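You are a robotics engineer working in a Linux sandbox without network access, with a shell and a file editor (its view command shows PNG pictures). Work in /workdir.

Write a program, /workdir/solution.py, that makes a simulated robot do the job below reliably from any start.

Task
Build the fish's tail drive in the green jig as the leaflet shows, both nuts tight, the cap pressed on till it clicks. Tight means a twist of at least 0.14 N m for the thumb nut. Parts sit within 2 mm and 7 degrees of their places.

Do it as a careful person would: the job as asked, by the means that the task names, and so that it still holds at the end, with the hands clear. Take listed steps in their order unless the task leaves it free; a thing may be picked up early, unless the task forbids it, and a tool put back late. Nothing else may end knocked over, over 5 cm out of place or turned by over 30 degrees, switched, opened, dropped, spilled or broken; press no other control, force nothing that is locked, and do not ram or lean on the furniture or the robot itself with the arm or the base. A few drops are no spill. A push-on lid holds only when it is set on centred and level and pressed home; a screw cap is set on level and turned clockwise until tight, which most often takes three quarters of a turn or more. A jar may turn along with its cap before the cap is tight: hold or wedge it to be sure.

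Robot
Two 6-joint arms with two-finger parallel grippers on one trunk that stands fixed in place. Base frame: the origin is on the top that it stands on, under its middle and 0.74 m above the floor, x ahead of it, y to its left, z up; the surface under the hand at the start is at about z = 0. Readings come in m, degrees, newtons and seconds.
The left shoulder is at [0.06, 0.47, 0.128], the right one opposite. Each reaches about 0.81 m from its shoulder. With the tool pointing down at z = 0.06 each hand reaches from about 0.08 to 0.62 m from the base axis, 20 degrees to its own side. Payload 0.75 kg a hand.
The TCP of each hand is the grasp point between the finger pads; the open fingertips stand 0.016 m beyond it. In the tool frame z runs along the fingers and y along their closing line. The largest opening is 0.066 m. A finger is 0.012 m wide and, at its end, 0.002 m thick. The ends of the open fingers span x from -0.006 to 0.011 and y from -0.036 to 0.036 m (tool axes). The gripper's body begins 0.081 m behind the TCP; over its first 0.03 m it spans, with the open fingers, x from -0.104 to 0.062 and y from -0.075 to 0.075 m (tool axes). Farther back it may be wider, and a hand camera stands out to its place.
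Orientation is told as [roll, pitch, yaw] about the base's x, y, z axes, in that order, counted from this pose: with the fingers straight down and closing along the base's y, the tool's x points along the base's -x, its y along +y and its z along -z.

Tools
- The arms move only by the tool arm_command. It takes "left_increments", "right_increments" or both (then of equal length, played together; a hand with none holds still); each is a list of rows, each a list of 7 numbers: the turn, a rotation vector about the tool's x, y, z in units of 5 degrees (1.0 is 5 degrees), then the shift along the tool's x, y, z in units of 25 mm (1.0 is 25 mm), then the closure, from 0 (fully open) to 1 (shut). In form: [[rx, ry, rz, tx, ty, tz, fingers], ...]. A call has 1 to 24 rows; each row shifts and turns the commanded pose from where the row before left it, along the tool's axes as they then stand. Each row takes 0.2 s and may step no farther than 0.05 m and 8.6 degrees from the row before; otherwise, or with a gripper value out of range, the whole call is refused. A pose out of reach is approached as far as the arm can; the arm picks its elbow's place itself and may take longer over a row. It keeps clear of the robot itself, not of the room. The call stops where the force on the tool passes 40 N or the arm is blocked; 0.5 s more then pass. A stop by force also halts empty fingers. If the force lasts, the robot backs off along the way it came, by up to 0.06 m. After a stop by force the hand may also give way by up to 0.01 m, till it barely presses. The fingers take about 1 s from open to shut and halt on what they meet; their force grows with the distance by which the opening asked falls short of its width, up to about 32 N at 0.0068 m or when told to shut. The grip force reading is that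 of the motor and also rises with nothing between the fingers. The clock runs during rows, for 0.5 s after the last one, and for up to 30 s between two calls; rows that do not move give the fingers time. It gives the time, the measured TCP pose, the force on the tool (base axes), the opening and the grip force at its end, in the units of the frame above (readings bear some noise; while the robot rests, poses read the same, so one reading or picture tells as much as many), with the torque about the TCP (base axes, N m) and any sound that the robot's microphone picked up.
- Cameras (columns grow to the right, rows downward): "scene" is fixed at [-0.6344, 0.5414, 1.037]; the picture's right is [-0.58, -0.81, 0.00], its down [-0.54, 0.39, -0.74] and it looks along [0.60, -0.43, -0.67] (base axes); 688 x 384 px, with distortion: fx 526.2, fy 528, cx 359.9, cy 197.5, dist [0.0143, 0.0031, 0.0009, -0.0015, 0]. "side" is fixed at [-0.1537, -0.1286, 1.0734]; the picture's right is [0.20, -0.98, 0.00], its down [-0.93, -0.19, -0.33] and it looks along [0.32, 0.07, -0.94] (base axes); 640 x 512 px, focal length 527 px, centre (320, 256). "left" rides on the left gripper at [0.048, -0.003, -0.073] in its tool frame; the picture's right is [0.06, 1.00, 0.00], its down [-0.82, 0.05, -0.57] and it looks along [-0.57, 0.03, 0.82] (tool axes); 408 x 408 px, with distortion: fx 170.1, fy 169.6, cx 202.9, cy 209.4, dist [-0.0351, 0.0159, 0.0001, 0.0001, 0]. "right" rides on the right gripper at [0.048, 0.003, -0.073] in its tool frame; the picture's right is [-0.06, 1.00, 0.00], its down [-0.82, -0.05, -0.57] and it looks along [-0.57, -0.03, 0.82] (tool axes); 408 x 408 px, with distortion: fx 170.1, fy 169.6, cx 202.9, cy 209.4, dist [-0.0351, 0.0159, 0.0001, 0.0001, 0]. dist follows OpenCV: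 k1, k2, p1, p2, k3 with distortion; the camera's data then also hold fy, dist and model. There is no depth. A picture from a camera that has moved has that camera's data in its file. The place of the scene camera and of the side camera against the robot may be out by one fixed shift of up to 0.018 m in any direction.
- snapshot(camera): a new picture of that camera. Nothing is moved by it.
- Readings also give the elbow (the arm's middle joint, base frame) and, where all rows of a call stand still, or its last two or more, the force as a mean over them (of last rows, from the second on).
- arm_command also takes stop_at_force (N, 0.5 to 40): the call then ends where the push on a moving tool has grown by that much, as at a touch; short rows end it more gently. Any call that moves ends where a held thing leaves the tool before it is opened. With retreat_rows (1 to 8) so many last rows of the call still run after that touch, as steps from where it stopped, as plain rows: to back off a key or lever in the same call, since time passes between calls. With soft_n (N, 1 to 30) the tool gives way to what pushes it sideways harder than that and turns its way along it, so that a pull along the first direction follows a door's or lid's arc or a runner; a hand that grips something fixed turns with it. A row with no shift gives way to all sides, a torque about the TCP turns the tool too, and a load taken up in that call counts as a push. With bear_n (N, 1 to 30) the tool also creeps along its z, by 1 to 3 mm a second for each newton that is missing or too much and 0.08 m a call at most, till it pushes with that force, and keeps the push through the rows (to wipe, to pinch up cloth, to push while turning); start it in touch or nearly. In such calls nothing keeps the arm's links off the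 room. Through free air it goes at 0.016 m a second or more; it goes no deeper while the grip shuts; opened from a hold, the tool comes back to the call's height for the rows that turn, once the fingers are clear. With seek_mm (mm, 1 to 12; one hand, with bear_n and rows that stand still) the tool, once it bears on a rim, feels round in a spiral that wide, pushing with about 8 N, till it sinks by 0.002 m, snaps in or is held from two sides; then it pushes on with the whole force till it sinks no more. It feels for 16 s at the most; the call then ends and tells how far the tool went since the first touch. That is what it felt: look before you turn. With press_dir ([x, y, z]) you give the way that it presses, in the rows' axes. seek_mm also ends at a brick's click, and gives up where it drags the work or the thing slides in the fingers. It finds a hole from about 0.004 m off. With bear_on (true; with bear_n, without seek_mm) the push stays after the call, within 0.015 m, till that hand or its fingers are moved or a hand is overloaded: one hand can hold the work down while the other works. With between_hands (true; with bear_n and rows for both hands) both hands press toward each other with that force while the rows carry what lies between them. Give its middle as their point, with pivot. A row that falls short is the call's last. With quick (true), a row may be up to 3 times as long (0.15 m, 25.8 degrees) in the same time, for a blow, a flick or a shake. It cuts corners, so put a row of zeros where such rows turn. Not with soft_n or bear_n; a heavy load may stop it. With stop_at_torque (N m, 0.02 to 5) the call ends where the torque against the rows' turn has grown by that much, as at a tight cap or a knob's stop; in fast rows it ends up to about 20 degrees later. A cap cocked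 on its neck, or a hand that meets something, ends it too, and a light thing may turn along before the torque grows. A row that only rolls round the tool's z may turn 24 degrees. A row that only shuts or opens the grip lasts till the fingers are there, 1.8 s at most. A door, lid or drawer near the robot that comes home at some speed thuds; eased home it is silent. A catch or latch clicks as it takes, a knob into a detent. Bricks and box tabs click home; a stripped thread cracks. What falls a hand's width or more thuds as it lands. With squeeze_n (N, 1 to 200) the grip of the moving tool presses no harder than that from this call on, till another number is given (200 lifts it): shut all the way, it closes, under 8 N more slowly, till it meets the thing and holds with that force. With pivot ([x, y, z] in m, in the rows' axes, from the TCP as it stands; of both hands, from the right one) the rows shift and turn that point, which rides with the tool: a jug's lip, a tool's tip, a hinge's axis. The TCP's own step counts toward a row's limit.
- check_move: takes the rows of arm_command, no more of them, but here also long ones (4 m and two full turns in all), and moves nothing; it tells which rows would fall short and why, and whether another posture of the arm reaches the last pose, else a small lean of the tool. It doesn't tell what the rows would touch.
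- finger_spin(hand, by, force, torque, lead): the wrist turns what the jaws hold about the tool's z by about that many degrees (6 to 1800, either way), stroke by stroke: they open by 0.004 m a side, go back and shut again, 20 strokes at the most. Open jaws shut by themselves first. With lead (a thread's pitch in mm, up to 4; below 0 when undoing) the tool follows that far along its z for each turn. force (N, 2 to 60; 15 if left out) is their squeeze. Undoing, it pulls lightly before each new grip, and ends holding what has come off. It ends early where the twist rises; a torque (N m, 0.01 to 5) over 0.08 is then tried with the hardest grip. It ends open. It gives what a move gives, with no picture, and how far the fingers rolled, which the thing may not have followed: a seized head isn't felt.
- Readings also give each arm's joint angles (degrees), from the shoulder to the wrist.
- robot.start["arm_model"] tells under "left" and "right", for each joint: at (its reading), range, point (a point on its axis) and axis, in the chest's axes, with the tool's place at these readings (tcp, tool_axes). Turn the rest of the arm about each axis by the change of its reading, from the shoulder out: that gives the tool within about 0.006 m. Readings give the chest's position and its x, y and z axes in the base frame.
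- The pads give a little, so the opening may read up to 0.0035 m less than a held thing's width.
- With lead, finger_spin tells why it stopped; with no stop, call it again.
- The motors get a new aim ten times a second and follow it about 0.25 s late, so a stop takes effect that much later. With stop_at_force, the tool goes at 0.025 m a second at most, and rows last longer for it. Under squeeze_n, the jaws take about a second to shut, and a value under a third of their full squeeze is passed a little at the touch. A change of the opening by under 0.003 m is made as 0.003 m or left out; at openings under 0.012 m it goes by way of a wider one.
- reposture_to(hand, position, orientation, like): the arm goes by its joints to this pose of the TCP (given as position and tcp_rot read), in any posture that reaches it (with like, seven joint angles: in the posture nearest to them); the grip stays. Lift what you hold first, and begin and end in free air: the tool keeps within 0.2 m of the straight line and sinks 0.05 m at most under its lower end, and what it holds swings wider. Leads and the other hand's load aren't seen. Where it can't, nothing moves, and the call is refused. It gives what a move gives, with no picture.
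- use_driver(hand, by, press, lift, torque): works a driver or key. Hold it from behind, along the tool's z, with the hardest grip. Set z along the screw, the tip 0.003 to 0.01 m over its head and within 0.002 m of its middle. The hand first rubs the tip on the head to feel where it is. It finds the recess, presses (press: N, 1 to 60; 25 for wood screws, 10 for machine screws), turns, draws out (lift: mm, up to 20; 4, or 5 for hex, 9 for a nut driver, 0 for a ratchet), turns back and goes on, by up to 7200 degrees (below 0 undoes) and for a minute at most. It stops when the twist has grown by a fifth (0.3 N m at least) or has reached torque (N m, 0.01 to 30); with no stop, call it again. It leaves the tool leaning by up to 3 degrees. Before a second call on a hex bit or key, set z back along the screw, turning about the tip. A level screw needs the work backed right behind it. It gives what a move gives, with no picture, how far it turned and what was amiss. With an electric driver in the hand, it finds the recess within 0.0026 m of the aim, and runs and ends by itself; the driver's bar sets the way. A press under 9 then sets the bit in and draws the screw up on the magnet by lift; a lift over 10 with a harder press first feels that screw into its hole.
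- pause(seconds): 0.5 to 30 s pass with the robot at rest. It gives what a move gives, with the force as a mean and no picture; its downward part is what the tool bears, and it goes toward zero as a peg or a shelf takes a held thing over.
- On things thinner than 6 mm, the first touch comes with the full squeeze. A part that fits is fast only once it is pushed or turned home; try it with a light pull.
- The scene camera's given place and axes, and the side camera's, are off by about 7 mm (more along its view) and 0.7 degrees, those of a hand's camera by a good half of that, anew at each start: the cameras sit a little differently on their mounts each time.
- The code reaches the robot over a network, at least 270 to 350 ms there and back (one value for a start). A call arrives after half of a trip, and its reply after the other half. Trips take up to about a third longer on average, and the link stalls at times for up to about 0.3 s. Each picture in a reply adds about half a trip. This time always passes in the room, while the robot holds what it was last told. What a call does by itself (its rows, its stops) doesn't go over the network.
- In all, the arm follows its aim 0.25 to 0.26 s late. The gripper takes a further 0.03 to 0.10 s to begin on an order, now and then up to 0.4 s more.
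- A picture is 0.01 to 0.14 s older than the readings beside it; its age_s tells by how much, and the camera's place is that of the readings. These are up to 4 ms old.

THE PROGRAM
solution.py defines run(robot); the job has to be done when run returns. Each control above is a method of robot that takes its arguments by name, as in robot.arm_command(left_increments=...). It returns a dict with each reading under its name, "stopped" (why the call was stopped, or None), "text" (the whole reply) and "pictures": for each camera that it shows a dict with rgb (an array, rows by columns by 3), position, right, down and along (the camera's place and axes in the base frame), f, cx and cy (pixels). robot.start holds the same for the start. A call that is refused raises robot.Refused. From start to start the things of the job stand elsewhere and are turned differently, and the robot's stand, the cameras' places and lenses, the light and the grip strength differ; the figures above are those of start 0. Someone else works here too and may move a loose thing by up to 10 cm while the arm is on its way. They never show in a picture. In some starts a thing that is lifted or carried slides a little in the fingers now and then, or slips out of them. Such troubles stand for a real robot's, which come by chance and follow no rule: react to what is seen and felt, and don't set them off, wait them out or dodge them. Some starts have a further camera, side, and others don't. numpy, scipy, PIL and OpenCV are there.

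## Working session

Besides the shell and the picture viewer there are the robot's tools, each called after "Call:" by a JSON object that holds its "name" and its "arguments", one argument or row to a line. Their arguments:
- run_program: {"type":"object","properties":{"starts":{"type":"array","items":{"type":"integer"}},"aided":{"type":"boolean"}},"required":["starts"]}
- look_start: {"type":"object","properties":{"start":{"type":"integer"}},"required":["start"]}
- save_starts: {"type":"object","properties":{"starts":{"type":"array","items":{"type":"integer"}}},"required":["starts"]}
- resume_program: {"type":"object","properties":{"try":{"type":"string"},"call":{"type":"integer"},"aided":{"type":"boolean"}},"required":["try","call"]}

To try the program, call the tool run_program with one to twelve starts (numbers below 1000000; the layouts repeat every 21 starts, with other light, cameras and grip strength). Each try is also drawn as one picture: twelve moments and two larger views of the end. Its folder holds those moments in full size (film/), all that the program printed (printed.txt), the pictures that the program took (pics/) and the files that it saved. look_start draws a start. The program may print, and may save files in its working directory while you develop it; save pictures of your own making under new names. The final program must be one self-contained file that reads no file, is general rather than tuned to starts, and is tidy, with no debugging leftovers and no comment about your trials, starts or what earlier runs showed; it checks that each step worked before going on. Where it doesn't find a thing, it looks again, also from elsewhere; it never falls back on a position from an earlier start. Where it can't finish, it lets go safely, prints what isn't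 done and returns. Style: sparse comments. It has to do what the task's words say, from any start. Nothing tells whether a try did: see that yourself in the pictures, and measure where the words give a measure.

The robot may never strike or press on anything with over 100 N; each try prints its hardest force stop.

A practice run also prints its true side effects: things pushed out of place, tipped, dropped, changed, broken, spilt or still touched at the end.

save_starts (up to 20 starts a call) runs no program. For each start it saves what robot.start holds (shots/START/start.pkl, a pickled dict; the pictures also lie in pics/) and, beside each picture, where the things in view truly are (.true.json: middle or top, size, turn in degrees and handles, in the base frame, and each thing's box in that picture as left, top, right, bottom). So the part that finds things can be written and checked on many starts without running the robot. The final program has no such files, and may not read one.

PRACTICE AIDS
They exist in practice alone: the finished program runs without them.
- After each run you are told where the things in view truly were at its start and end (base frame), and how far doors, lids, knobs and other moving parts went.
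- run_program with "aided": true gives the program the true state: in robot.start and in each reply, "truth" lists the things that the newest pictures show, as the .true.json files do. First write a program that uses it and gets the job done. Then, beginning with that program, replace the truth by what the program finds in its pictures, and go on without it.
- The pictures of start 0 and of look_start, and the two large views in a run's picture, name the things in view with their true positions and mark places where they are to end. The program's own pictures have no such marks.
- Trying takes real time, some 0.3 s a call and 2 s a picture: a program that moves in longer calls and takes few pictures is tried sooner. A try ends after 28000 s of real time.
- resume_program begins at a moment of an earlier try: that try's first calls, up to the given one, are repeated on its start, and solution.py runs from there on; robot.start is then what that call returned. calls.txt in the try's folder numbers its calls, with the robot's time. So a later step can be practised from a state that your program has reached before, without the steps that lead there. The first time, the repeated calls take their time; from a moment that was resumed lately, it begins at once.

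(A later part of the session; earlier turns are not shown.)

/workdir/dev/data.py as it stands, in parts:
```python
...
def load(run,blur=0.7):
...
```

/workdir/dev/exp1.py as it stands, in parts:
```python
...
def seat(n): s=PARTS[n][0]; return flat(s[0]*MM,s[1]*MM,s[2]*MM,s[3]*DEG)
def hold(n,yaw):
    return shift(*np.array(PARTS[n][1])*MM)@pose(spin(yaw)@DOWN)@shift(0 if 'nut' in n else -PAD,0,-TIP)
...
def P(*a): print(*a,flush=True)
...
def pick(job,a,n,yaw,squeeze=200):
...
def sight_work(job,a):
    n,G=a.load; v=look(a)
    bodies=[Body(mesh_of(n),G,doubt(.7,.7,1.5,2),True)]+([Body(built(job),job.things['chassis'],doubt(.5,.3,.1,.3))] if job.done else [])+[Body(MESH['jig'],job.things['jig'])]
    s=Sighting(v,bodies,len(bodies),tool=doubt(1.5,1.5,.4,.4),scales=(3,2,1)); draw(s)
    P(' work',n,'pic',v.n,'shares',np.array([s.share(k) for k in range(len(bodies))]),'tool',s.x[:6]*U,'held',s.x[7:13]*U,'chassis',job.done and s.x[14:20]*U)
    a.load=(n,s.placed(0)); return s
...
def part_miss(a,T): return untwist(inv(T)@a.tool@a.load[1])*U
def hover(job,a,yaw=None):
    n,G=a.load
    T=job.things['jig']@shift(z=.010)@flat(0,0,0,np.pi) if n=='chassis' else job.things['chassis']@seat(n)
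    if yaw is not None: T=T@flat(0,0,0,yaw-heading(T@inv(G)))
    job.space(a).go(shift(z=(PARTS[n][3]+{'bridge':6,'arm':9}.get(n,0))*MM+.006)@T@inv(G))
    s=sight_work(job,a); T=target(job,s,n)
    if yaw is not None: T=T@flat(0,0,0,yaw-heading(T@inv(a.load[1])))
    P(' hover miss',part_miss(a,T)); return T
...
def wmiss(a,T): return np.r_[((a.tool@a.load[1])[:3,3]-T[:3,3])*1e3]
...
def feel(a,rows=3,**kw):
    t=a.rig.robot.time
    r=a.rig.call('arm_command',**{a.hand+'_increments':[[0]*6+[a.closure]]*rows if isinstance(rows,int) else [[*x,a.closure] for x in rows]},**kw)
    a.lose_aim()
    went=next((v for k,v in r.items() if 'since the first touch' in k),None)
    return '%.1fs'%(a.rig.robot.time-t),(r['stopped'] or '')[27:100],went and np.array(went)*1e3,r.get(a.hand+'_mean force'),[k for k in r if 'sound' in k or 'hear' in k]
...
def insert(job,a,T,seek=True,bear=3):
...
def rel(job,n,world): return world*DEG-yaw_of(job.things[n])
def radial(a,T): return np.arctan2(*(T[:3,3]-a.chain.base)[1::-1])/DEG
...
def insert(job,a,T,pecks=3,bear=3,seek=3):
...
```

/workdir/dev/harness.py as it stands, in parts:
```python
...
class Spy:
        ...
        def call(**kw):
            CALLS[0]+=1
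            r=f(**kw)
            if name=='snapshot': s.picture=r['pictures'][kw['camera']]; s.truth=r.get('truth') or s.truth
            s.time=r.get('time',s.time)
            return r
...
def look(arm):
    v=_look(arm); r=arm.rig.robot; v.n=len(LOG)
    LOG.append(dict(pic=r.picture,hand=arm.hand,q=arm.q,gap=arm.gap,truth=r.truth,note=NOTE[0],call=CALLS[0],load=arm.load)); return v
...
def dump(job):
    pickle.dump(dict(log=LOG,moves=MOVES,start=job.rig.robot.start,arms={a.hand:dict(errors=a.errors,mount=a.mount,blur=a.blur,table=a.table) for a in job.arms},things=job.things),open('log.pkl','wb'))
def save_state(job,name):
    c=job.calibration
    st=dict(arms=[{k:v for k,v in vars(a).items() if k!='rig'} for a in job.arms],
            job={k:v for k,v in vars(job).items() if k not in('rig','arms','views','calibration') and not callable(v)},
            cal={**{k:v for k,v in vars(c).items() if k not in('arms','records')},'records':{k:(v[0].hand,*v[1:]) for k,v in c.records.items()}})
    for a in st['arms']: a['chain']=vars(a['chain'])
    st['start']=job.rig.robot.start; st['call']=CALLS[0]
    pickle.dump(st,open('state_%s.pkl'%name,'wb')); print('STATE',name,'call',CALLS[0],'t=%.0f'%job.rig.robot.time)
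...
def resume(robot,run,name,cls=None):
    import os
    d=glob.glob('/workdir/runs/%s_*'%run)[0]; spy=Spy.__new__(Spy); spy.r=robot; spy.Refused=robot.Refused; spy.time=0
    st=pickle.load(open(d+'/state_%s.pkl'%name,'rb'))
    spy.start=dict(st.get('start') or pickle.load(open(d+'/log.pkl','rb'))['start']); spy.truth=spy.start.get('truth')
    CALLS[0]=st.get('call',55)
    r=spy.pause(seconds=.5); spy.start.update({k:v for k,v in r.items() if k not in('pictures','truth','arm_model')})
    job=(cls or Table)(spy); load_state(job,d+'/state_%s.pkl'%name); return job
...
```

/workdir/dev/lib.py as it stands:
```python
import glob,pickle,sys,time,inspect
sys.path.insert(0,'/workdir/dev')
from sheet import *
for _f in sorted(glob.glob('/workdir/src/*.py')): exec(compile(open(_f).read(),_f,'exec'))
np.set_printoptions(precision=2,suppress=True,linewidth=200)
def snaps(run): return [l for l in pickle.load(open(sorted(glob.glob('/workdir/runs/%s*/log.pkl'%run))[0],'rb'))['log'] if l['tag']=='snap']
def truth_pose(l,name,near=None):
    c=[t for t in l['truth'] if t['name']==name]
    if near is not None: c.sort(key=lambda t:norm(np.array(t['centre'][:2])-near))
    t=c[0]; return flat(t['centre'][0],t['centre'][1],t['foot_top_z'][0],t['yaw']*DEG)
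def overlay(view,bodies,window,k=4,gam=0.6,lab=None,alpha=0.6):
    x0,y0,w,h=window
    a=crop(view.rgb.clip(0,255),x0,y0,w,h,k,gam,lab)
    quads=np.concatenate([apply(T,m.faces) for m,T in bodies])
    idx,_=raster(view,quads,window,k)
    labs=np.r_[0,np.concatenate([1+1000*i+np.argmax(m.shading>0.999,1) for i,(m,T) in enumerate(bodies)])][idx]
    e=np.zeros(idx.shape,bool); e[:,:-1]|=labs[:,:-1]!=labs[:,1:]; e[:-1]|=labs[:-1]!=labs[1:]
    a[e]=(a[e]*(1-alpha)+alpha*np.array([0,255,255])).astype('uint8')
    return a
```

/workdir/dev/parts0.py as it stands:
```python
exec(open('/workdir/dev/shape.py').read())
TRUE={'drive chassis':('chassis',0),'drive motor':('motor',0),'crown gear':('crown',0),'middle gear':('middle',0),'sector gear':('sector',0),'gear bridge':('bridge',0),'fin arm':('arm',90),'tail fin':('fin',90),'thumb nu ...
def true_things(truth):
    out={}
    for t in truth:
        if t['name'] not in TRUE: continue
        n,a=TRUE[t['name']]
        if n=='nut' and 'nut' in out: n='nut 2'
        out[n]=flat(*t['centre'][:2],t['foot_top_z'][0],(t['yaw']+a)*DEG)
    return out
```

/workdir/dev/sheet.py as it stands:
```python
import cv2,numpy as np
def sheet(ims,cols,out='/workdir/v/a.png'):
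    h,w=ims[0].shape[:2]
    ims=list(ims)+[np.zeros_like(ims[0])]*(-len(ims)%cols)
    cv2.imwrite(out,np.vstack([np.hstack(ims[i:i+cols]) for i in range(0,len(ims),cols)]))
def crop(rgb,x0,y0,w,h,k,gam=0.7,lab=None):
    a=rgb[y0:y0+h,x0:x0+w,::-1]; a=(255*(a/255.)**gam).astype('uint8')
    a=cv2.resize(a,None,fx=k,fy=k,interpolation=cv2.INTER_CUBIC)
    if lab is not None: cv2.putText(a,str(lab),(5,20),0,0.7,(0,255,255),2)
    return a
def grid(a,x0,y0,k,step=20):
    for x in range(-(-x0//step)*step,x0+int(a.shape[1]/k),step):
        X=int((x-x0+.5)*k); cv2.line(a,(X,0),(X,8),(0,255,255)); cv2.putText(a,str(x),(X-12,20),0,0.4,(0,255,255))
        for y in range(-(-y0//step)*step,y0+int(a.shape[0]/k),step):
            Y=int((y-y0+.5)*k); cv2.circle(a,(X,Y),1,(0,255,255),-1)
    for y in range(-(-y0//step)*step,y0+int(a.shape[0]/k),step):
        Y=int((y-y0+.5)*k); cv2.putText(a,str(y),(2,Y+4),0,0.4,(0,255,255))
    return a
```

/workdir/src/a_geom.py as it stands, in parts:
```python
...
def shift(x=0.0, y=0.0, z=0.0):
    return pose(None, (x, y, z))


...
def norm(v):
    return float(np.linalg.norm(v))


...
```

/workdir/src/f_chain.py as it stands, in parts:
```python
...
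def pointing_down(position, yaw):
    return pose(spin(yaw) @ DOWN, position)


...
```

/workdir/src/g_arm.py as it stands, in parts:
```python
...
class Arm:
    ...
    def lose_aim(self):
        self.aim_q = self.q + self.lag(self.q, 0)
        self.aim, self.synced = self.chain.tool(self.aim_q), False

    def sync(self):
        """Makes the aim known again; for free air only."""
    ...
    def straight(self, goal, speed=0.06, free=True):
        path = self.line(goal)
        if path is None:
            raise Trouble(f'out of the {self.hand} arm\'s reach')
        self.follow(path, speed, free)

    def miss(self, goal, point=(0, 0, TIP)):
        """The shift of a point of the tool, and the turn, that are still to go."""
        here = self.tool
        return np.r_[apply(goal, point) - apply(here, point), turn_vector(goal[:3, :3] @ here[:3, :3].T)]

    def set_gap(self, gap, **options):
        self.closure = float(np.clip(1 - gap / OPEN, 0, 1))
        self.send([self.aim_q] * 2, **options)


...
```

View /workdir/start0/pics/000_side.png

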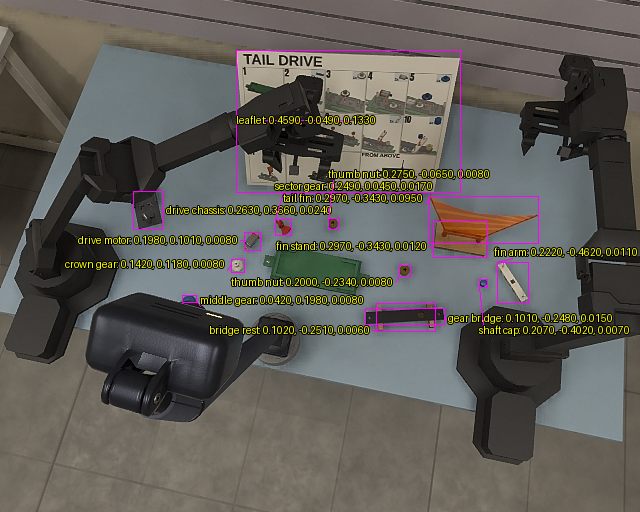

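```bash
cd /workdir; cat > solution.py <<'EOF'
exec(open('/workdir/dev/harness.py').read()); exec(open('/workdir/dev/exp1.py').read())
def tr(job,n):
    for t in job.rig.robot.truth:
        if TRUE.get(t['name'],[0])[0]==n: P('   truth',{k:v for k,v in t.items() if k not in('box','size')})
def run(robot):
    job=resume(robot,'034','bridge'); L,R=job.arms
    job.things['bridge']=job.things['chassis']@seat('bridge')
    P({k:v[:3,3]*1e3 for k,v in job.things.items()})
    try:
        n='nut 2'; a=R
        if job.things['nut'][1,3]<job.things['nut 2'][1,3]: job.things['nut'],job.things['nut 2']=job.things['nut 2'],job.things['nut']
        pick(job,a,n,rel(job,n,radial(a,job.things[n])))
        T=hover(job,a,radial(a,job.things['chassis'])*DEG)
        g=T@inv(a.load[1]); e=12
        for j in range(3):
            a.straight(shift(z=(e+2.5)*MM)@g,.03); m=wmiss(a,T); P('  above',m,part_miss(a,T)[3:])
            if norm(m[:2])<.7: break
            a.straight(shift(z=(e+7)*MM)@g)
        save_state(job,'above')
        a.straight(shift(z=(e-3.5)*MM)@g,.02,False); m=wmiss(a,T); P('  entry',m,a.force,job.rig.reply['text'])
        sight_work(job,a); tr(job,'nut')
        P('  seek',feel(a,bear_n=3,seek_mm=3),wmiss(a,T)); P(job.rig.reply['text'])
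        sight_work(job,a); tr(job,'nut')
        save_state(job,'on')
        r=job.rig.call('finger_spin',hand=a.hand,by=360,force=15,lead=1,torque=0.2); P(r['text']); P(wmiss(a,T))
        look(a); tr(job,'nut')
    finally: dump(job)
EOF
```

```text
(no output)
```

Call:
{"name": "resume_program", "arguments": {
  "try": "034_start46",
  "call": 228,
  "aided": true
}}

```text
start 46: the program ran to its end; ended at 655 s after 26 calls; force stops 0; side effects: none; picture: runs/035_start46/film.png
truly, at the start (base frame, m): drive chassis middle [0.125, 0.258, 0.024], turned -125.0 degrees; drive motor middle [0.349, 0.408, 0.008], turned 70.0 degrees; crown gear middle [0.225, 0.255, 0.008], turned 63.0 degrees; middle gear middle [0.216, 0.433, 0.008], turned 66.0 degrees; sector gear middle [0.338, 0.046, 0.017], turned -20.0 degrees; gear bridge middle [0.03, -0.198, 0.015], turned -123.0 degrees; fin arm middle [0.247, -0.109, 0.011], turned 71.0 degrees; tail fin middle [0.19, -0.265, 0.095], turned 29.0 degrees; thumb nut middle [0.254, 0.013, 0.008], turned -12.0 degrees; thumb nut middle [0.33, -0.194, 0.008], turned -132.0 degrees; shaft cap middle [0.068, -0.343, 0.007], turned 45.0 degrees; leaflet middle [0.494, 0.081, 0.133], turned -95.0 degrees; fin stand middle [0.19, -0.265, 0.012], turned -61.0 degrees; bridge rest middle [0.029, -0.2, 0.006], turned -123.0 degrees
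truly, at the end (base frame, m): drive chassis middle [0.166, 0.051, 0.034], turned -90.0 degrees; drive motor middle [0.166, 0.091, 0.022], turned -90.0 degrees; crown gear middle [0.166, 0.063, 0.022], turned 32.0 degrees; middle gear middle [0.166, 0.043, 0.03], turned -24.0 degrees; sector gear middle [0.166, 0.018, 0.046], turned -93.0 degrees; gear bridge middle [0.166, 0.05, 0.042], turned -90.0 degrees; fin arm middle [0.247, -0.109, 0.011], turned 71.0 degrees; tail fin middle [0.19, -0.265, 0.095], turned 29.0 degrees; thumb nut middle [0.254, 0.013, 0.008], turned -12.0 degrees; thumb nut middle [0.166, -0.02, 0.058], turned -99.0 degrees; shaft cap middle [0.068, -0.343, 0.007], turned 45.0 degrees; bridge rest middle [0.029, -0.2, 0.006], turned -123.0 degrees; fin stand middle [0.19, -0.265, 0.012], turned -61.0 degrees; leaflet middle [0.494, 0.081, 0.133], turned -95.0 degrees
 [0.055, 0.072]}
  seek ('19.6s', '', array([-1.5, -3.1, -1. ]), [0.31, 0.38, 6.11], []) [-0.63 -1.68  4.68]
time: 590.7
left_position: [0.2522, 0.4728, 0.2598]
left_tcp_rot: [1.3, 1.6, -3.9]
left_ft_force: [-0.2, 0.5, -0.2]
left_mean force: [-0.02, 0.03, 0.0]
left_moment: [-0.02, -0.01, 0.01]
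left_finger_gap: 0.0187
left_gripper_force: 0.0
left_joint angles: [0.6, -30.2, 0.0, 112.1, -1.4, 99.7, -3.5]
left_elbow: [-0.039, 0.4709, 0.4167]
right_position: [0.1651, -0.0292, 0.0705]
right_tcp_rot: [4.7, -1.4, 75.0]
right_ft_force: [-1.5, -5.0, 7.3]
right_mean force: [0.31, 0.38, 6.11]
right_moment: [0.14, -0.18, 0.01]
right_finger_gap: 0.0185
right_gripper_force: 32.9
right_joint angles: [74.5, 22.6, 0.0, 89.5, 5.1, 66.6, -2.6]
right_elbow: [0.1049, -0.306, 0.3821]
right joints allow a turn about the tool's z of: [170.0, -170.0]
the right tool went since the first touch: [-0.0015, -0.0031, -0.001]
chest position: [0.0001, -0.0, 0.128]
chest axes: [[1.0, 0.0, 0.0], [0.0, 1.0, 0.0], [0.0, 0.0, 1.0]]
 work nut 2 pic 5 shares [0.61 0.53 0.66] tool [ 0.02  0.15 -1.54  0.09  0.15 -0.01] held [-0.14  0.17  0.49  0.15 -0.26  0.69] chassis [-0.26 -0.43  0.2  -0.02  0.09 -0.26]
   truth {'name': 'thumb nut', 'centre': [0.254, 0.013, 0.008], 'yaw': -12.0, 'tilt': 0, 'foot_top_z': [0.0, 0.016]}
   truth {'name': 'thumb nut', 'centre': [0.165, -0.023, 0.059], 'yaw': -101.0, 'tilt': 2, 'foot_top_z': [0.051, 0.067]}
STATE on call 252 t=591
time: 654.6
left_position: [0.2522, 0.4728, 0.2598]
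left_tcp_rot: [1.3, 1.6, -3.9]
left_ft_force: [-0.2, -0.2, -0.6]
left_mean force: [-0.05, -0.09, -0.08]
left_moment: [0.0, -0.02, -0.01]
left_finger_gap: 0.0187
left_gripper_force: 0.1
left_joint angles: [0.6, -30.2, 0.0, 112.1, -1.4, 99.7, -3.6]
left_elbow: [-0.039, 0.4709, 0.4167]
right_position: [0.1665, -0.0258, 0.0736]
right_tcp_rot: [-4.4, 2.5, -82.2]
right_ft_force: [0.6, 2.3, 1.6]
right_mean force: [0.64, 2.88, 2.16]
right_moment: [-0.26, 0.05, 0.04]
right_finger_gap: 0.0658
right_gripper_force: 0.1
right_joint angles: [74.3, 23.5, 0.0, 87.5, 5.5, 68.6, 154.5]
right_elbow: [0.107, -0.3022, 0.3801]
chest position: [0.0001, -0.0, 0.128]
chest axes: [[1.0, 0.0, 0.0], [0.0, 1.0, 0.0], [0.0, 0.0, 1.0]]
fingers rolled: 331.0
strokes: 7
[ 0.49 -0.04  8.12]
   truth {'name': 'thumb nut', 'centre': [0.254, 0.013, 0.008], 'yaw': -12.0, 'tilt': 0, 'foot_top_z': [0.0, 0.016]}
   truth {'name': 'thumb nut', 'centre': [0.166, -0.02, 0.058], 'yaw': -99.0, 'tilt': 0, 'foot_top_z': [0.05, 0.066]}
```

```bash
cd /workdir; grep -v "^left_\|^chest" runs/035_start46/printed.txt | head -60; cat runs/035_start46/calls.txt | tail -8; python -c "
import sys; sys.path.insert(0,'dev')
from sheet import *
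import glob
f=sorted(glob.glob('runs/035_start46/ov_*.jpg')); print(f)
sheet([cv2.imread(x)[250:750,150:650] for x in f[-3:]],3,'v/a.jpg')"
```

```text
{'jig': array([170.13,  49.05,   0.  ]), 'chassis': array([170.56,  48.68,   9.88]), 'motor': array([170.6 ,  89.58,  13.88]), 'crown': array([170.57,  61.18,  13.88]), 'middle': array([170.55,  41.18,  21.58]), 'sector': array([170.53,  14.18,  29.18]), 'bridge': array([170.56,  48.68,  38.78]), 'arm': array([ 252., -110.,    0.]), 'fin': array([ 195., -266.,   12.]), 'nut': array([259.,  12.,   0.]), 'nut 2': array([ 335., -195.,    0.]), 'cap': array([  73., -344.,    0.]), 'leaflet': array([499.,  80.,   0.]), 'stand': array([ 195., -266.,    0.]), 'rest': array([  34., -201.,    0.])}
 loose nut 2 pic 0 share 0.78 moved [-0.84  0.94 -0.57  0.05 -0.08  0.49]
 at grasp, miss [ 0.84 -0.33  0.21 -0.13  0.22  0.04]
 loose nut 2 pic 1 share 0.73 moved [-0.1  -0.   -0.42  0.07 -0.03  0.64]
 miss [ 0.9  -0.26 -0.21 -0.13  0.22  0.68]
 closed gap 18.5 force 33.1 tool moved [-0.31 -0.2  -0.4  -0.    0.01  0.11]
 held nut 2 pic 2 share 0.74 change [-0.79  0.23 -0.31  0.54  0.33  0.81] sd [0.39 0.18 0.71 0.76 0.49 1.27] gap 18.5 0.26256382954997703 in tool [-0.88 -0.17 21.73] tilt 0.7
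 work nut 2 pic 3 shares [0.54 0.76 0.71] tool [ 0.58  1.07 -1.37  0.69 -0.1   0.34] held [ 0.32 -0.01  0.08  0.19 -1.05  0.13] chassis [-0.95 -0.42  0.27 -0.02 -0.03 -0.21]
 hover miss [ 1.94  0.79 19.48  0.96 -1.16 -0.22]
  above [ 1.46  1.51 16.15] [ 0.12  0.22 -0.19]
  above [ 0.32 -0.12 14.51] [-0.    0.14 -0.27]
STATE above call 248 t=568
  entry [ 0.3  -0.38  9.6 ] [ 0.1 -1.1 -1.2] time: 571.1
right_position: [0.166, -0.0273, 0.0757]
right_tcp_rot: [4.8, 0.5, 74.0]
right_ft_force: [0.1, -1.1, -1.2]
right_moment: [0.02, 0.03, -0.01]
right_finger_gap: 0.0185
right_gripper_force: 33.0
right_joint angles: [74.4, 23.7, 0.0, 86.6, 5.1, 70.2, -1.3]
right_elbow: [0.107, -0.3008, 0.3789]
right joints allow a turn about the tool's z of: [170.0, -170.0]
 work nut 2 pic 4 shares [0.57 0.75 0.69] tool [ 0.42  0.55 -1.57  0.58 -0.07  0.05] held [ 0.16  0.09  0.14  0.49 -0.38  0.23] chassis [-0.67 -0.36  0.3   0.   -0.02 -0.14]
   truth {'name': 'thumb nut', 'centre': [0.254, 0.013, 0.008], 'yaw': -12.0, 'tilt': 0, 'foot_top_z': [0.0, 0.016]}
   truth {'name': 'thumb nut', 'centre': [0.166, -0.022, 0.063], 'yaw': -101.0, 'tilt': 2, 'foot_top_z': [0.055, 0.072]}
  seek ('19.6s', '', array([-1.5, -3.1, -1. ]), [0.31, 0.38, 6.11], []) [-0.63 -1.68  4.68]
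time: 590.7
right_position: [0.1651, -0.0292, 0.0705]
right_tcp_rot: [4.7, -1.4, 75.0]
right_ft_force: [-1.5, -5.0, 7.3]
right_mean force: [0.31, 0.38, 6.11]
right_moment: [0.14, -0.18, 0.01]
right_finger_gap: 0.0185
right_gripper_force: 32.9
right_joint angles: [74.5, 22.6, 0.0, 89.5, 5.1, 66.6, -2.6]
right_elbow: [0.1049, -0.306, 0.3821]
right joints allow a turn about the tool's z of: [170.0, -170.0]
the right tool went since the first touch: [-0.0015, -0.0031, -0.001]
 work nut 2 pic 5 shares [0.61 0.53 0.66] tool [ 0.02  0.15 -1.54  0.09  0.15 -0.01] held [-0.14  0.17  0.49  0.15 -0.26  0.69] chassis [-0.26 -0.43  0.2  -0.02  0.09 -0.26]
   truth {'name': 'thumb nut', 'centre': [0.254, 0.013, 0.008], 'yaw': -12.0, 'tilt': 0, 'foot_top_z': [0.0, 0.016]}
   truth {'name': 'thumb nut', 'centre': [0.165, -0.023, 0.059], 'yaw': -101.0, 'tilt': 2, 'foot_top_z': [0.051, 0.067]}
STATE on call 252 t=591
time: 654.6
right_position: [0.1665, -0.0258, 0.0736]
right_tcp_rot: [-4.4, 2.5, -82.2]
right_ft_force: [0.6, 2.3, 1.6]
right_mean force: [0.64, 2.88, 2.16]
right_moment: [-0.26, 0.05, 0.04]
right_finger_gap: 0.0658
right_gripper_force: 0.1
right_joint angles: [74.3, 23.5, 0.0, 87.5, 5.5, 68.6, 154.5]
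right_elbow: [0.107, -0.3022, 0.3801]
fingers rolled: 331.0
strokes: 7
[ 0.49 -0.04  8.12]
   truth {'name': 'thumb nut', 'centre': [0.254, 0.013, 0.008], 'yaw': -12.0, 'tilt': 0, 'foot_top_z': [0.0, 0.016]}
   truth {'name': 'thumb nut', 'centre': [0.166, -0.02, 0.058], 'yaw': -99.0, 'tilt': 0, 'foot_top_z': [0.05, 0.066]}
247 565.8 s arm_command
248 568.3 s arm_command
249 571.1 s arm_command
250 571.5 s snapshot
251 590.7 s arm_command
252 591.1 s snapshot
253 654.6 s finger_spin
254 655.0 s snapshot
['runs/035_start46/ov_000.jpg', 'runs/035_start46/ov_001.jpg', 'runs/035_start46/ov_002.jpg', 'runs/035_start46/ov_003.jpg', 'runs/035_start46/ov_004.jpg', 'runs/035_start46/ov_005.jpg']
```

View /workdir/v/a.jpg

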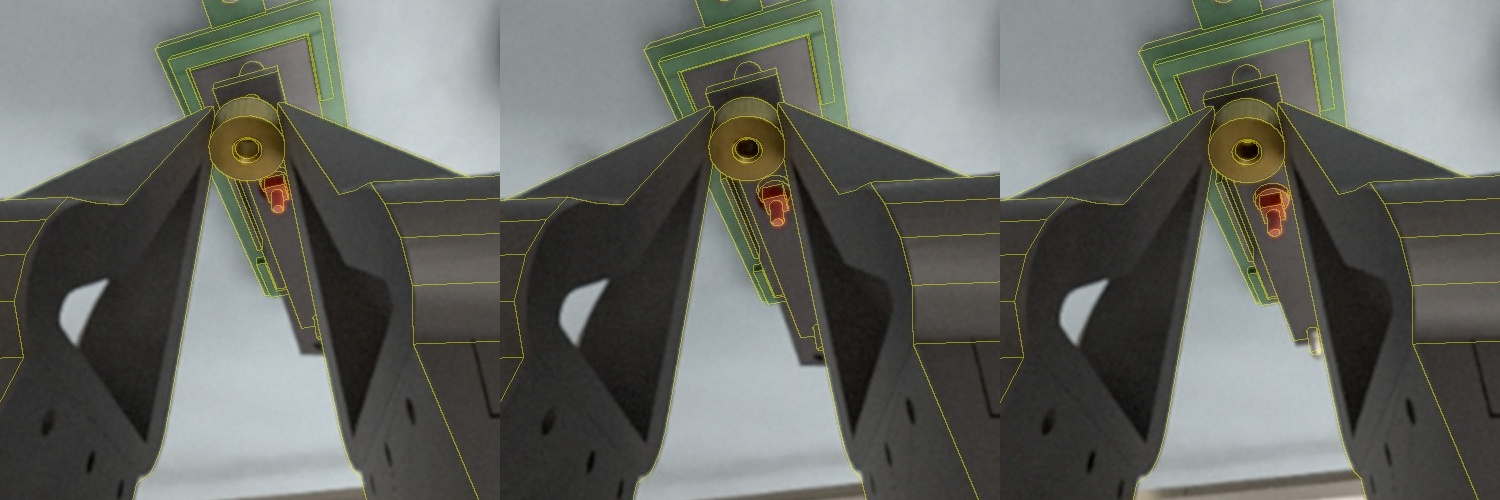

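```bash
cd /workdir; python -c "
import pickle
for r in ('034','035'):
  L=pickle.load(open('runs/%s_start46/log.pkl'%r,'rb'))['log']
  for l in L:
    print(r,l['call'],[(t['centre'],t['yaw'],t['tilt'],t['foot_top_z']) for t in l['truth'] if t['name'] in('gear bridge','drive chassis')])
print(L[-1]['truth'])
"; python -c "
import sys; sys.path.insert(0,'dev')
from sheet import *
sheet([cv2.imread(x)[150:816,100:716] for x in ['runs/034_start46/ov_003.jpg','runs/034_start46/ov_004.jpg']],2,'v/a.jpg')"
```

```text
034 209 [([0.166, 0.049, 0.034], -90.0, 0, [0.01, 0.057]), ([0.03, -0.198, 0.015], -123.0, 0, [0.012, 0.018])]
034 212 [([0.166, 0.049, 0.034], -90.0, 0, [0.01, 0.057]), ([0.03, -0.198, 0.015], -123.0, 0, [0.012, 0.018])]
034 216 [([0.166, 0.049, 0.034], -90.0, 0, [0.01, 0.057]), ([0.031, -0.197, 0.035], -124.0, 0, [0.032, 0.038])]
034 221 [([0.166, 0.049, 0.034], -90.0, 0, [0.01, 0.057]), ([0.167, 0.049, 0.069], -90.0, 2, [0.066, 0.073])]
034 228 [([0.166, 0.051, 0.034], -90.0, 0, [0.01, 0.057]), ([0.165, 0.051, 0.042], -90.0, 0, [0.039, 0.045])]
035 234 [([0.166, 0.051, 0.034], -90.0, 0, [0.01, 0.057]), ([0.167, 0.05, 0.051], -91.0, 12, [0.037, 0.065])]
035 237 [([0.166, 0.051, 0.034], -90.0, 0, [0.01, 0.057]), ([0.167, 0.05, 0.051], -91.0, 12, [0.037, 0.065])]
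035 241 [([0.166, 0.051, 0.034], -90.0, 0, [0.01, 0.057]), ([0.167, 0.05, 0.051], -91.0, 12, [0.037, 0.065])]
035 245 [([0.166, 0.051, 0.034], -90.0, 0, [0.01, 0.057]), ([0.167, 0.05, 0.051], -91.0, 12, [0.037, 0.065])]
035 250 [([0.166, 0.05, 0.034], -90.0, 0, [0.01, 0.057]), ([0.167, 0.05, 0.051], -91.0, 12, [0.037, 0.065])]
035 252 [([0.165, 0.049, 0.036], -90.0, 2, [0.01, 0.062]), ([0.165, 0.048, 0.044], -90.0, 2, [0.039, 0.05])]
035 254 [([0.166, 0.051, 0.034], -90.0, 0, [0.01, 0.057]), ([0.166, 0.05, 0.042], -90.0, 0, [0.039, 0.045])]
[{'name': 'drive chassis', 'centre': [0.166, 0.051, 0.034], 'size': [0.16, 0.052, 0.047], 'yaw': -90.0, 'tilt': 0, 'foot_top_z': [0.01, 0.057]}, {'name': 'drive motor', 'centre': [0.166, 0.091, 0.022], 'size': [0.039, 0.02, 0.015], 'yaw': -90.0, 'tilt': 0, 'foot_top_z': [0.014, 0.029]}, {'name': 'crown gear', 'centre': [0.166, 0.063, 0.022], 'size': [0.023, 0.023, 0.016], 'yaw': 32.0, 'tilt': 0, 'foot_top_z': [0.014, 0.03]}, {'name': 'middle gear', 'centre': [0.166, 0.043, 0.03], 'size': [0.027, 0.027, 0.015], 'yaw': -24.0, 'tilt': 0, 'foot_top_z': [0.022, 0.037]}, {'name': 'sector gear', 'centre': [0.166, 0.018, 0.046], 'size': [0.038, 0.025, 0.034], 'yaw': -93.0, 'tilt': 0, 'foot_top_z': [0.029, 0.063]}, {'name': 'gear bridge', 'centre': [0.166, 0.05, 0.042], 'size': [0.16, 0.024, 0.006], 'yaw': -90.0, 'tilt': 0, 'foot_top_z': [0.039, 0.045]}, {'name': 'fin arm', 'centre': [0.247, -0.109, 0.011], 'size': [0.016, 0.09, 0.022], 'yaw': 71.0, 'tilt': 0, 'foot_top_z': [0.0, 0.022]}, {'name': 'tail fin', 'centre': [0.19, -0.265, 0.095], 'size': [0.012, 0.2, 0.165], 'yaw': 29.0, 'tilt': 0, 'foot_top_z': [0.012, 0.177]}, {'name': 'thumb nut', 'centre': [0.254, 0.013, 0.008], 'size': [0.019, 0.019, 0.016], 'yaw': -12.0, 'tilt': 0, 'foot_top_z':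 [0.0, 0.016]}, {'name': 'thumb nut', 'centre': [0.166, -0.02, 0.058], 'size': [0.019, 0.019, 0.016], 'yaw': -99.0, 'tilt': 0, 'foot_top_z': [0.05, 0.066]}, {'name': 'shaft cap', 'centre': [0.068, -0.343, 0.007], 'size': [0.014, 0.014, 0.013], 'yaw': 45.0, 'tilt': 0, 'foot_top_z': [0.0, 0.013]}, {'name': 'bridge rest', 'centre': [0.029, -0.2, 0.006], 'size': [0.115, 0.05, 0.012], 'yaw': -123.0, 'tilt': 0, 'foot_top_z': [0.0, 0.012]}, {'name': 'fin stand', 'centre': [0.19, -0.265, 0.012], 'size': [0.11, 0.06, 0.024], 'yaw': -61.0, 'tilt': 0, 'foot_top_z': [0.0, 0.024]}, {'name': 'leaflet', 'centre': [0.494, 0.081, 0.133], 'size': [0.42, 0.193, 0.265], 'yaw': -95.0, 'tilt': 0, 'foot_top_z': [0.0, 0.265]}]
```

View /workdir/v/a.jpg

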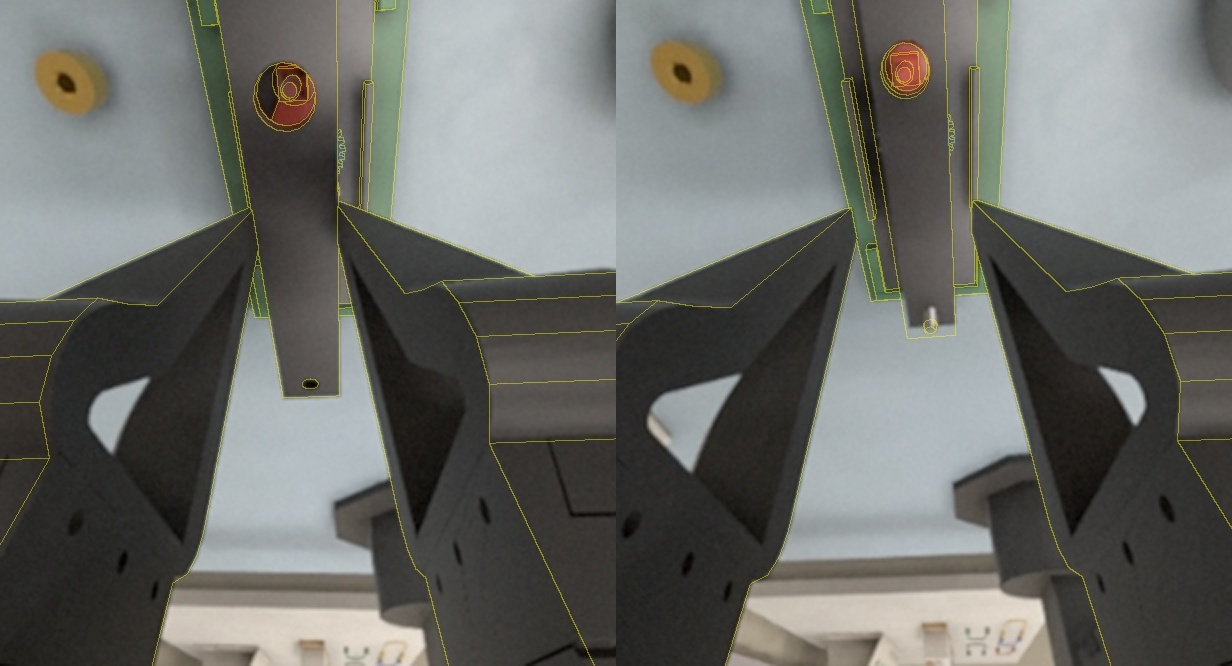

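```bash
cd /workdir; cp solution.py dev/s035.py; cat > solution.py <<'EOF'
exec(open('/workdir/dev/harness.py').read()); exec(open('/workdir/dev/exp1.py').read())
def run(robot):
    f=lambda tr:[(t['centre'],t['yaw'],t['tilt'],t['foot_top_z']) for t in tr if t['name'] in('gear bridge','drive chassis')]
    print(f(robot.start['truth']), robot.start.get('time'))
    for k in range(4):
        r=robot.pause(seconds=2); print(r['right_position'],r['right_finger_gap'])
        print(f(robot.snapshot(camera='right')['truth']))
EOF
sed -n 215,240p runs/035_start46/calls.txt; sed -n 215,240p runs/034_start46/calls.txt
```

```text
215 499.0 s arm_command
216 499.4 s snapshot
217 502.5 s arm_command
218 505.0 s arm_command
219 509.1 s arm_command
220 512.0 s arm_command
221 512.4 s snapshot
222 515.1 s arm_command
223 517.6 s arm_command
224 520.3 s arm_command
225 523.3 s arm_command
226 524.8 s arm_command
227 527.7 s arm_command
228 528.0 s snapshot
229 529.6 s pause
230 531.1 s arm_command
231 535.0 s arm_command
232 537.5 s arm_command
233 540.4 s arm_command
234 540.7 s snapshot
235 543.2 s arm_command
236 545.5 s arm_command
237 545.9 s snapshot
238 547.8 s arm_command
239 549.3 s arm_command
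240 551.8 s arm_command
215 499.0 s arm_command
216 499.4 s snapshot
217 502.5 s arm_command
218 505.0 s arm_command
219 509.1 s arm_command
220 512.0 s arm_command
221 512.4 s snapshot
222 515.1 s arm_command
223 517.6 s arm_command
224 520.3 s arm_command
225 523.3 s arm_command
226 524.8 s arm_command
227 527.7 s arm_command
228 528.0 s snapshot
```

Call:
{"name": "resume_program", "arguments": {
  "try": "034_start46",
  "call": 228,
  "aided": true
}}

```text
start 46: the program ran to its end; ended at 542 s after 8 calls; force stops 0; side effects: none; picture: runs/036_start46/film.png
truly, at the start (base frame, m): drive chassis middle [0.125, 0.258, 0.024], turned -125.0 degrees; drive motor middle [0.349, 0.408, 0.008], turned 70.0 degrees; crown gear middle [0.225, 0.255, 0.008], turned 63.0 degrees; middle gear middle [0.216, 0.433, 0.008], turned 66.0 degrees; sector gear middle [0.338, 0.046, 0.017], turned -20.0 degrees; gear bridge middle [0.03, -0.198, 0.015], turned -123.0 degrees; fin arm middle [0.247, -0.109, 0.011], turned 71.0 degrees; tail fin middle [0.19, -0.265, 0.095], turned 29.0 degrees; thumb nut middle [0.254, 0.013, 0.008], turned -12.0 degrees; thumb nut middle [0.33, -0.194, 0.008], turned -132.0 degrees; shaft cap middle [0.068, -0.343, 0.007], turned 45.0 degrees; leaflet middle [0.494, 0.081, 0.133], turned -95.0 degrees; fin stand middle [0.19, -0.265, 0.012], turned -61.0 degrees; bridge rest middle [0.029, -0.2, 0.006], turned -123.0 degrees
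truly, at the end (base frame, m): drive chassis middle [0.166, 0.051, 0.034], turned -90.0 degrees; drive motor middle [0.166, 0.091, 0.022], turned -90.0 degrees; crown gear middle [0.166, 0.063, 0.022], turned 32.0 degrees; middle gear middle [0.166, 0.043, 0.03], turned -24.0 degrees; sector gear middle [0.166, 0.018, 0.046], turned -89.0 degrees; gear bridge middle [0.167, 0.05, 0.051], turned -91.0 degrees; fin arm middle [0.247, -0.109, 0.011], turned 71.0 degrees; tail fin middle [0.19, -0.265, 0.095], turned 29.0 degrees; thumb nut middle [0.254, 0.013, 0.008], turned -12.0 degrees; thumb nut middle [0.33, -0.194, 0.008], turned -132.0 degrees; shaft cap middle [0.068, -0.343, 0.007], turned 45.0 degrees; bridge rest middle [0.029, -0.2, 0.006], turned -123.0 degrees; leaflet middle [0.494, 0.081, 0.133], turned -95.0 degrees; fin stand middle [0.19, -0.265, 0.012], turned -61.0 degrees
[([0.166, 0.051, 0.034], -90.0, 0, [0.01, 0.057]), ([0.167, 0.05, 0.051], -91.0, 12, [0.037, 0.065])] 528.0
[0.1682, 0.0492, 0.0938] 0.0348
[([0.166, 0.051, 0.034], -90.0, 0, [0.01, 0.057]), ([0.167, 0.05, 0.051], -91.0, 12, [0.037, 0.065])]
[0.1681, 0.0492, 0.0943] 0.0348
[([0.166, 0.051, 0.034], -90.0, 0, [0.01, 0.057]), ([0.167, 0.05, 0.051], -91.0, 12, [0.037, 0.065])]
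[0.168, 0.0491, 0.0946] 0.0348
[([0.166, 0.051, 0.034], -90.0, 0, [0.01, 0.057]), ([0.167, 0.05, 0.051], -91.0, 12, [0.037, 0.065])]
[0.1679, 0.0489, 0.0952] 0.0348
[([0.166, 0.051, 0.034], -90.0, 0, [0.01, 0.057]), ([0.167, 0.05, 0.051], -91.0, 12, [0.037, 0.065])]
```

```bash
cd /workdir; cat >> dev/exp1.py <<'EOF'
def tr(job,*ns):
    for t in job.rig.robot.truth:
        if TRUE.get(t['name'],[0])[0] in ns: P('   truth',t['name'],t['centre'],t['yaw'],t['tilt'],t['foot_top_z'])
def brief(r,hand): return {k:v for k,v in r.items() if k not in('text','pictures','truth') and not k.startswith(('chest','left_' if hand=='right' else 'right_')) and 'elbow' not in k}
EOF
cat > solution.py <<'EOF'
exec(open('/workdir/dev/harness.py').read()); exec(open('/workdir/dev/exp1.py').read())
def run(robot):
    job=resume(robot,'035','on'); L,R=job.arms; a=R; n='nut 2'; CALLS[0]=255
    try:
        a.load=None; a.closure=0; a.lose_aim(); look(a); tr(job,'nut','bridge','chassis')
        T=job.things['chassis']@seat(n); z=5.3
        for k in range(4):
            a.straight(shift(z=.02)@a.tool); a.sync(); a.set_gap(.031)
            g=shift(z=z*MM)@T@hold(n,0); g=pointing_down(g[:3,3],(radial(a,T)+60)*DEG)
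            a.straight(shift(z=.02)@g); a.straight(g); P('miss',a.miss(g)*U)
            r=job.rig.call('finger_spin',hand=a.hand,by=1800,force=15,lead=1,torque=0.2); P(brief(r,a.hand)); P(a.miss(g)[:3]*1e3)
            a.closure=0; a.lose_aim(); look(a); tr(job,'nut','bridge','chassis')
            z=[t['foot_top_z'][0] for t in job.rig.robot.truth if t['name']=='thumb nut' and t['foot_top_z'][0]>.02][0]*1e3-44.7
            if r['stopped'] or z<.6: break
        job.things[n]=T; job.done.append(n); save_state(job,'nut2')
    finally: dump(job)
EOF
```

```text
(no output)
```

Call:
{"name": "resume_program", "arguments": {
  "try": "035_start46",
  "call": 254,
  "aided": true
}}

```text
start 46: the program crashed; ended at 663 s after 5 calls; force stops 0; side effects: none; picture: runs/037_start46/film.png
truly, at the start (base frame, m): drive chassis middle [0.125, 0.258, 0.024], turned -125.0 degrees; drive motor middle [0.349, 0.408, 0.008], turned 70.0 degrees; crown gear middle [0.225, 0.255, 0.008], turned 63.0 degrees; middle gear middle [0.216, 0.433, 0.008], turned 66.0 degrees; sector gear middle [0.338, 0.046, 0.017], turned -20.0 degrees; gear bridge middle [0.03, -0.198, 0.015], turned -123.0 degrees; fin arm middle [0.247, -0.109, 0.011], turned 71.0 degrees; tail fin middle [0.19, -0.265, 0.095], turned 29.0 degrees; thumb nut middle [0.254, 0.013, 0.008], turned -12.0 degrees; thumb nut middle [0.33, -0.194, 0.008], turned -132.0 degrees; shaft cap middle [0.068, -0.343, 0.007], turned 45.0 degrees; leaflet middle [0.494, 0.081, 0.133], turned -95.0 degrees; fin stand middle [0.19, -0.265, 0.012], turned -61.0 degrees; bridge rest middle [0.029, -0.2, 0.006], turned -123.0 degrees
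truly, at the end (base frame, m): drive chassis middle [0.166, 0.051, 0.034], turned -90.0 degrees; drive motor middle [0.166, 0.091, 0.022], turned -90.0 degrees; crown gear middle [0.166, 0.063, 0.022], turned 32.0 degrees; middle gear middle [0.166, 0.043, 0.03], turned -24.0 degrees; sector gear middle [0.166, 0.018, 0.046], turned -93.0 degrees; gear bridge middle [0.166, 0.05, 0.042], turned -90.0 degrees; fin arm middle [0.247, -0.109, 0.011], turned 71.0 degrees; tail fin middle [0.19, -0.265, 0.095], turned 29.0 degrees; thumb nut middle [0.254, 0.013, 0.008], turned -12.0 degrees; thumb nut middle [0.166, -0.02, 0.058], turned -99.0 degrees; shaft cap middle [0.068, -0.343, 0.007], turned 45.0 degrees; bridge rest middle [0.029, -0.2, 0.006], turned -123.0 degrees; fin stand middle [0.19, -0.265, 0.012], turned -61.0 degrees; leaflet middle [0.494, 0.081, 0.133], turned -95.0 degrees
   truth drive chassis [0.166, 0.051, 0.034] -90.0 0 [0.01, 0.057]
   truth gear bridge [0.166, 0.05, 0.042] -90.0 0 [0.039, 0.045]
   truth thumb nut [0.254, 0.013, 0.008] -12.0 0 [0.0, 0.016]
   truth thumb nut [0.166, -0.02, 0.058] -99.0 0 [0.05, 0.066]
Traceback (most recent call last):
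  File "solution.py", line 10, in run
    a.straight(shift(z=.02)@g); a.straight(g); P('miss',a.miss(g)*U)
    ~~~~~~~~~~^^^^^^^^^^^^^^^^
  File "/workdir/src/g_arm.py", line 139, in straight
    raise Trouble(f'out of the {self.hand} arm\'s reach')
<run_path>.Trouble: out of the right arm's reach
```

```bash
cd /workdir; sed -i 's/a.straight(shift(z=.02)@g); a.straight(g); P(.miss/job.space(a).go(shift(z=.02)@g); a.straight(g); P('"'"'miss/' solution.py; grep -n "miss" solution.py
```

```text
10:            job.space(a).go(shift(z=.02)@g); a.straight(g); P('miss',a.miss(g)*U)
11:            r=job.rig.call('finger_spin',hand=a.hand,by=1800,force=15,lead=1,torque=0.2); P(brief(r,a.hand)); P(a.miss(g)[:3]*1e3)
```

Call:
{"name": "resume_program", "arguments": {
  "try": "035_start46",
  "call": 254,
  "aided": true
}}

```text
start 46: the program ran to its end; ended at 758 s after 11 calls; force stops 0; side effects: td nut1 is still touched; picture: runs/038_start46/film.png
truly, at the start (base frame, m): drive chassis middle [0.125, 0.258, 0.024], turned -125.0 degrees; drive motor middle [0.349, 0.408, 0.008], turned 70.0 degrees; crown gear middle [0.225, 0.255, 0.008], turned 63.0 degrees; middle gear middle [0.216, 0.433, 0.008], turned 66.0 degrees; sector gear middle [0.338, 0.046, 0.017], turned -20.0 degrees; gear bridge middle [0.03, -0.198, 0.015], turned -123.0 degrees; fin arm middle [0.247, -0.109, 0.011], turned 71.0 degrees; tail fin middle [0.19, -0.265, 0.095], turned 29.0 degrees; thumb nut middle [0.254, 0.013, 0.008], turned -12.0 degrees; thumb nut middle [0.33, -0.194, 0.008], turned -132.0 degrees; shaft cap middle [0.068, -0.343, 0.007], turned 45.0 degrees; leaflet middle [0.494, 0.081, 0.133], turned -95.0 degrees; fin stand middle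 [0.19, -0.265, 0.012], turned -61.0 degrees; bridge rest middle [0.029, -0.2, 0.006], turned -123.0 degrees
truly, at the end (base frame, m): drive chassis middle [0.168, 0.05, 0.036], turned -90.0 degrees; drive motor middle [0.167, 0.091, 0.025], turned -90.0 degrees; crown gear middle [0.167, 0.063, 0.025], turned 33.0 degrees; middle gear middle [0.168, 0.043, 0.032], turned -24.0 degrees; sector gear middle [0.17, 0.018, 0.049], turned -92.0 degrees; gear bridge middle [0.17, 0.05, 0.045], turned -90.0 degrees; fin arm middle [0.247, -0.109, 0.011], turned 71.0 degrees; tail fin middle [0.19, -0.265, 0.095], turned 29.0 degrees; thumb nut middle [0.254, 0.013, 0.008], turned -12.0 degrees; thumb nut middle [0.171, -0.021, 0.059], turned 170.0 degrees; shaft cap middle [0.068, -0.343, 0.007], turned 45.0 degrees; bridge rest middle [0.029, -0.2, 0.006], turned -123.0 degrees; fin stand middle [0.19, -0.265, 0.012], turned -61.0 degrees; leaflet middle [0.494, 0.081, 0.133], turned -95.0 degrees
   truth drive chassis [0.166, 0.051, 0.034] -90.0 0 [0.01, 0.057]
   truth gear bridge [0.166, 0.05, 0.042] -90.0 0 [0.039, 0.045]
   truth thumb nut [0.254, 0.013, 0.008] -12.0 0 [0.0, 0.016]
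   truth thumb nut [0.166, -0.02, 0.058] -99.0 0 [0.05, 0.066]
miss [ 0.33  0.02 -0.1  -0.01  0.14  0.11]
{'stopped': 'the grip shut on nothing', 'time': 757.4, 'right_position': [0.1609, -0.0191, 0.0796], 'right_tcp_rot': [-1.4, 2.8, -35.7], 'right_ft_force': [0.7, 3.6, 1.8], 'right_mean force': [0.25, 3.62, 2.27], 'right_moment': [-0.23, 0.07, 0.01], 'right_finger_gap': 0.0, 'right_gripper_force': 23.6, 'right_joint angles': [76.0, 24.6, 0.0, 84.3, 3.3, 71.4, 110.6], 'fingers rolled': 410.0, 'strokes': 5}
[ 4.26 -8.73 -8.4 ]
   truth drive chassis [0.168, 0.05, 0.036] -90.0 7 [0.01, 0.063]
   truth gear bridge [0.17, 0.05, 0.045] -90.0 7 [0.04, 0.049]
   truth thumb nut [0.254, 0.013, 0.008] -12.0 0 [0.0, 0.016]
   truth thumb nut [0.171, -0.021, 0.059] 170.0 7 [0.05, 0.069]
STATE nut2 call 265 t=757
```

```bash
cd /workdir; ls runs/038_start46/film runs/038_start46/pics | tail -22; python -c "
import sys; sys.path.insert(0,'dev')
from sheet import *
import glob
f=sorted(glob.glob('runs/038_start46/pics/*right.png'))
sheet([cv2.resize(cv2.imread(x)[60:300,80:330],None,fx=2.5,fy=2.5,interpolation=cv2.INTER_CUBIC) for x in f[-2:]],2,'v/a.jpg')"
```

```text
runs/038_start46/film:
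00_655s.png
01_655s.png
02_655s.png
03_757s.png
04_757s.png
05_757s.png
06_757s.png
07_757s.png
08_757s.png
09_758s.png
10_758s.png
11_758s.png

runs/038_start46/pics:
309_right.json
309_right.png
311_right.json
311_right.png
321_right.json
321_right.png
```

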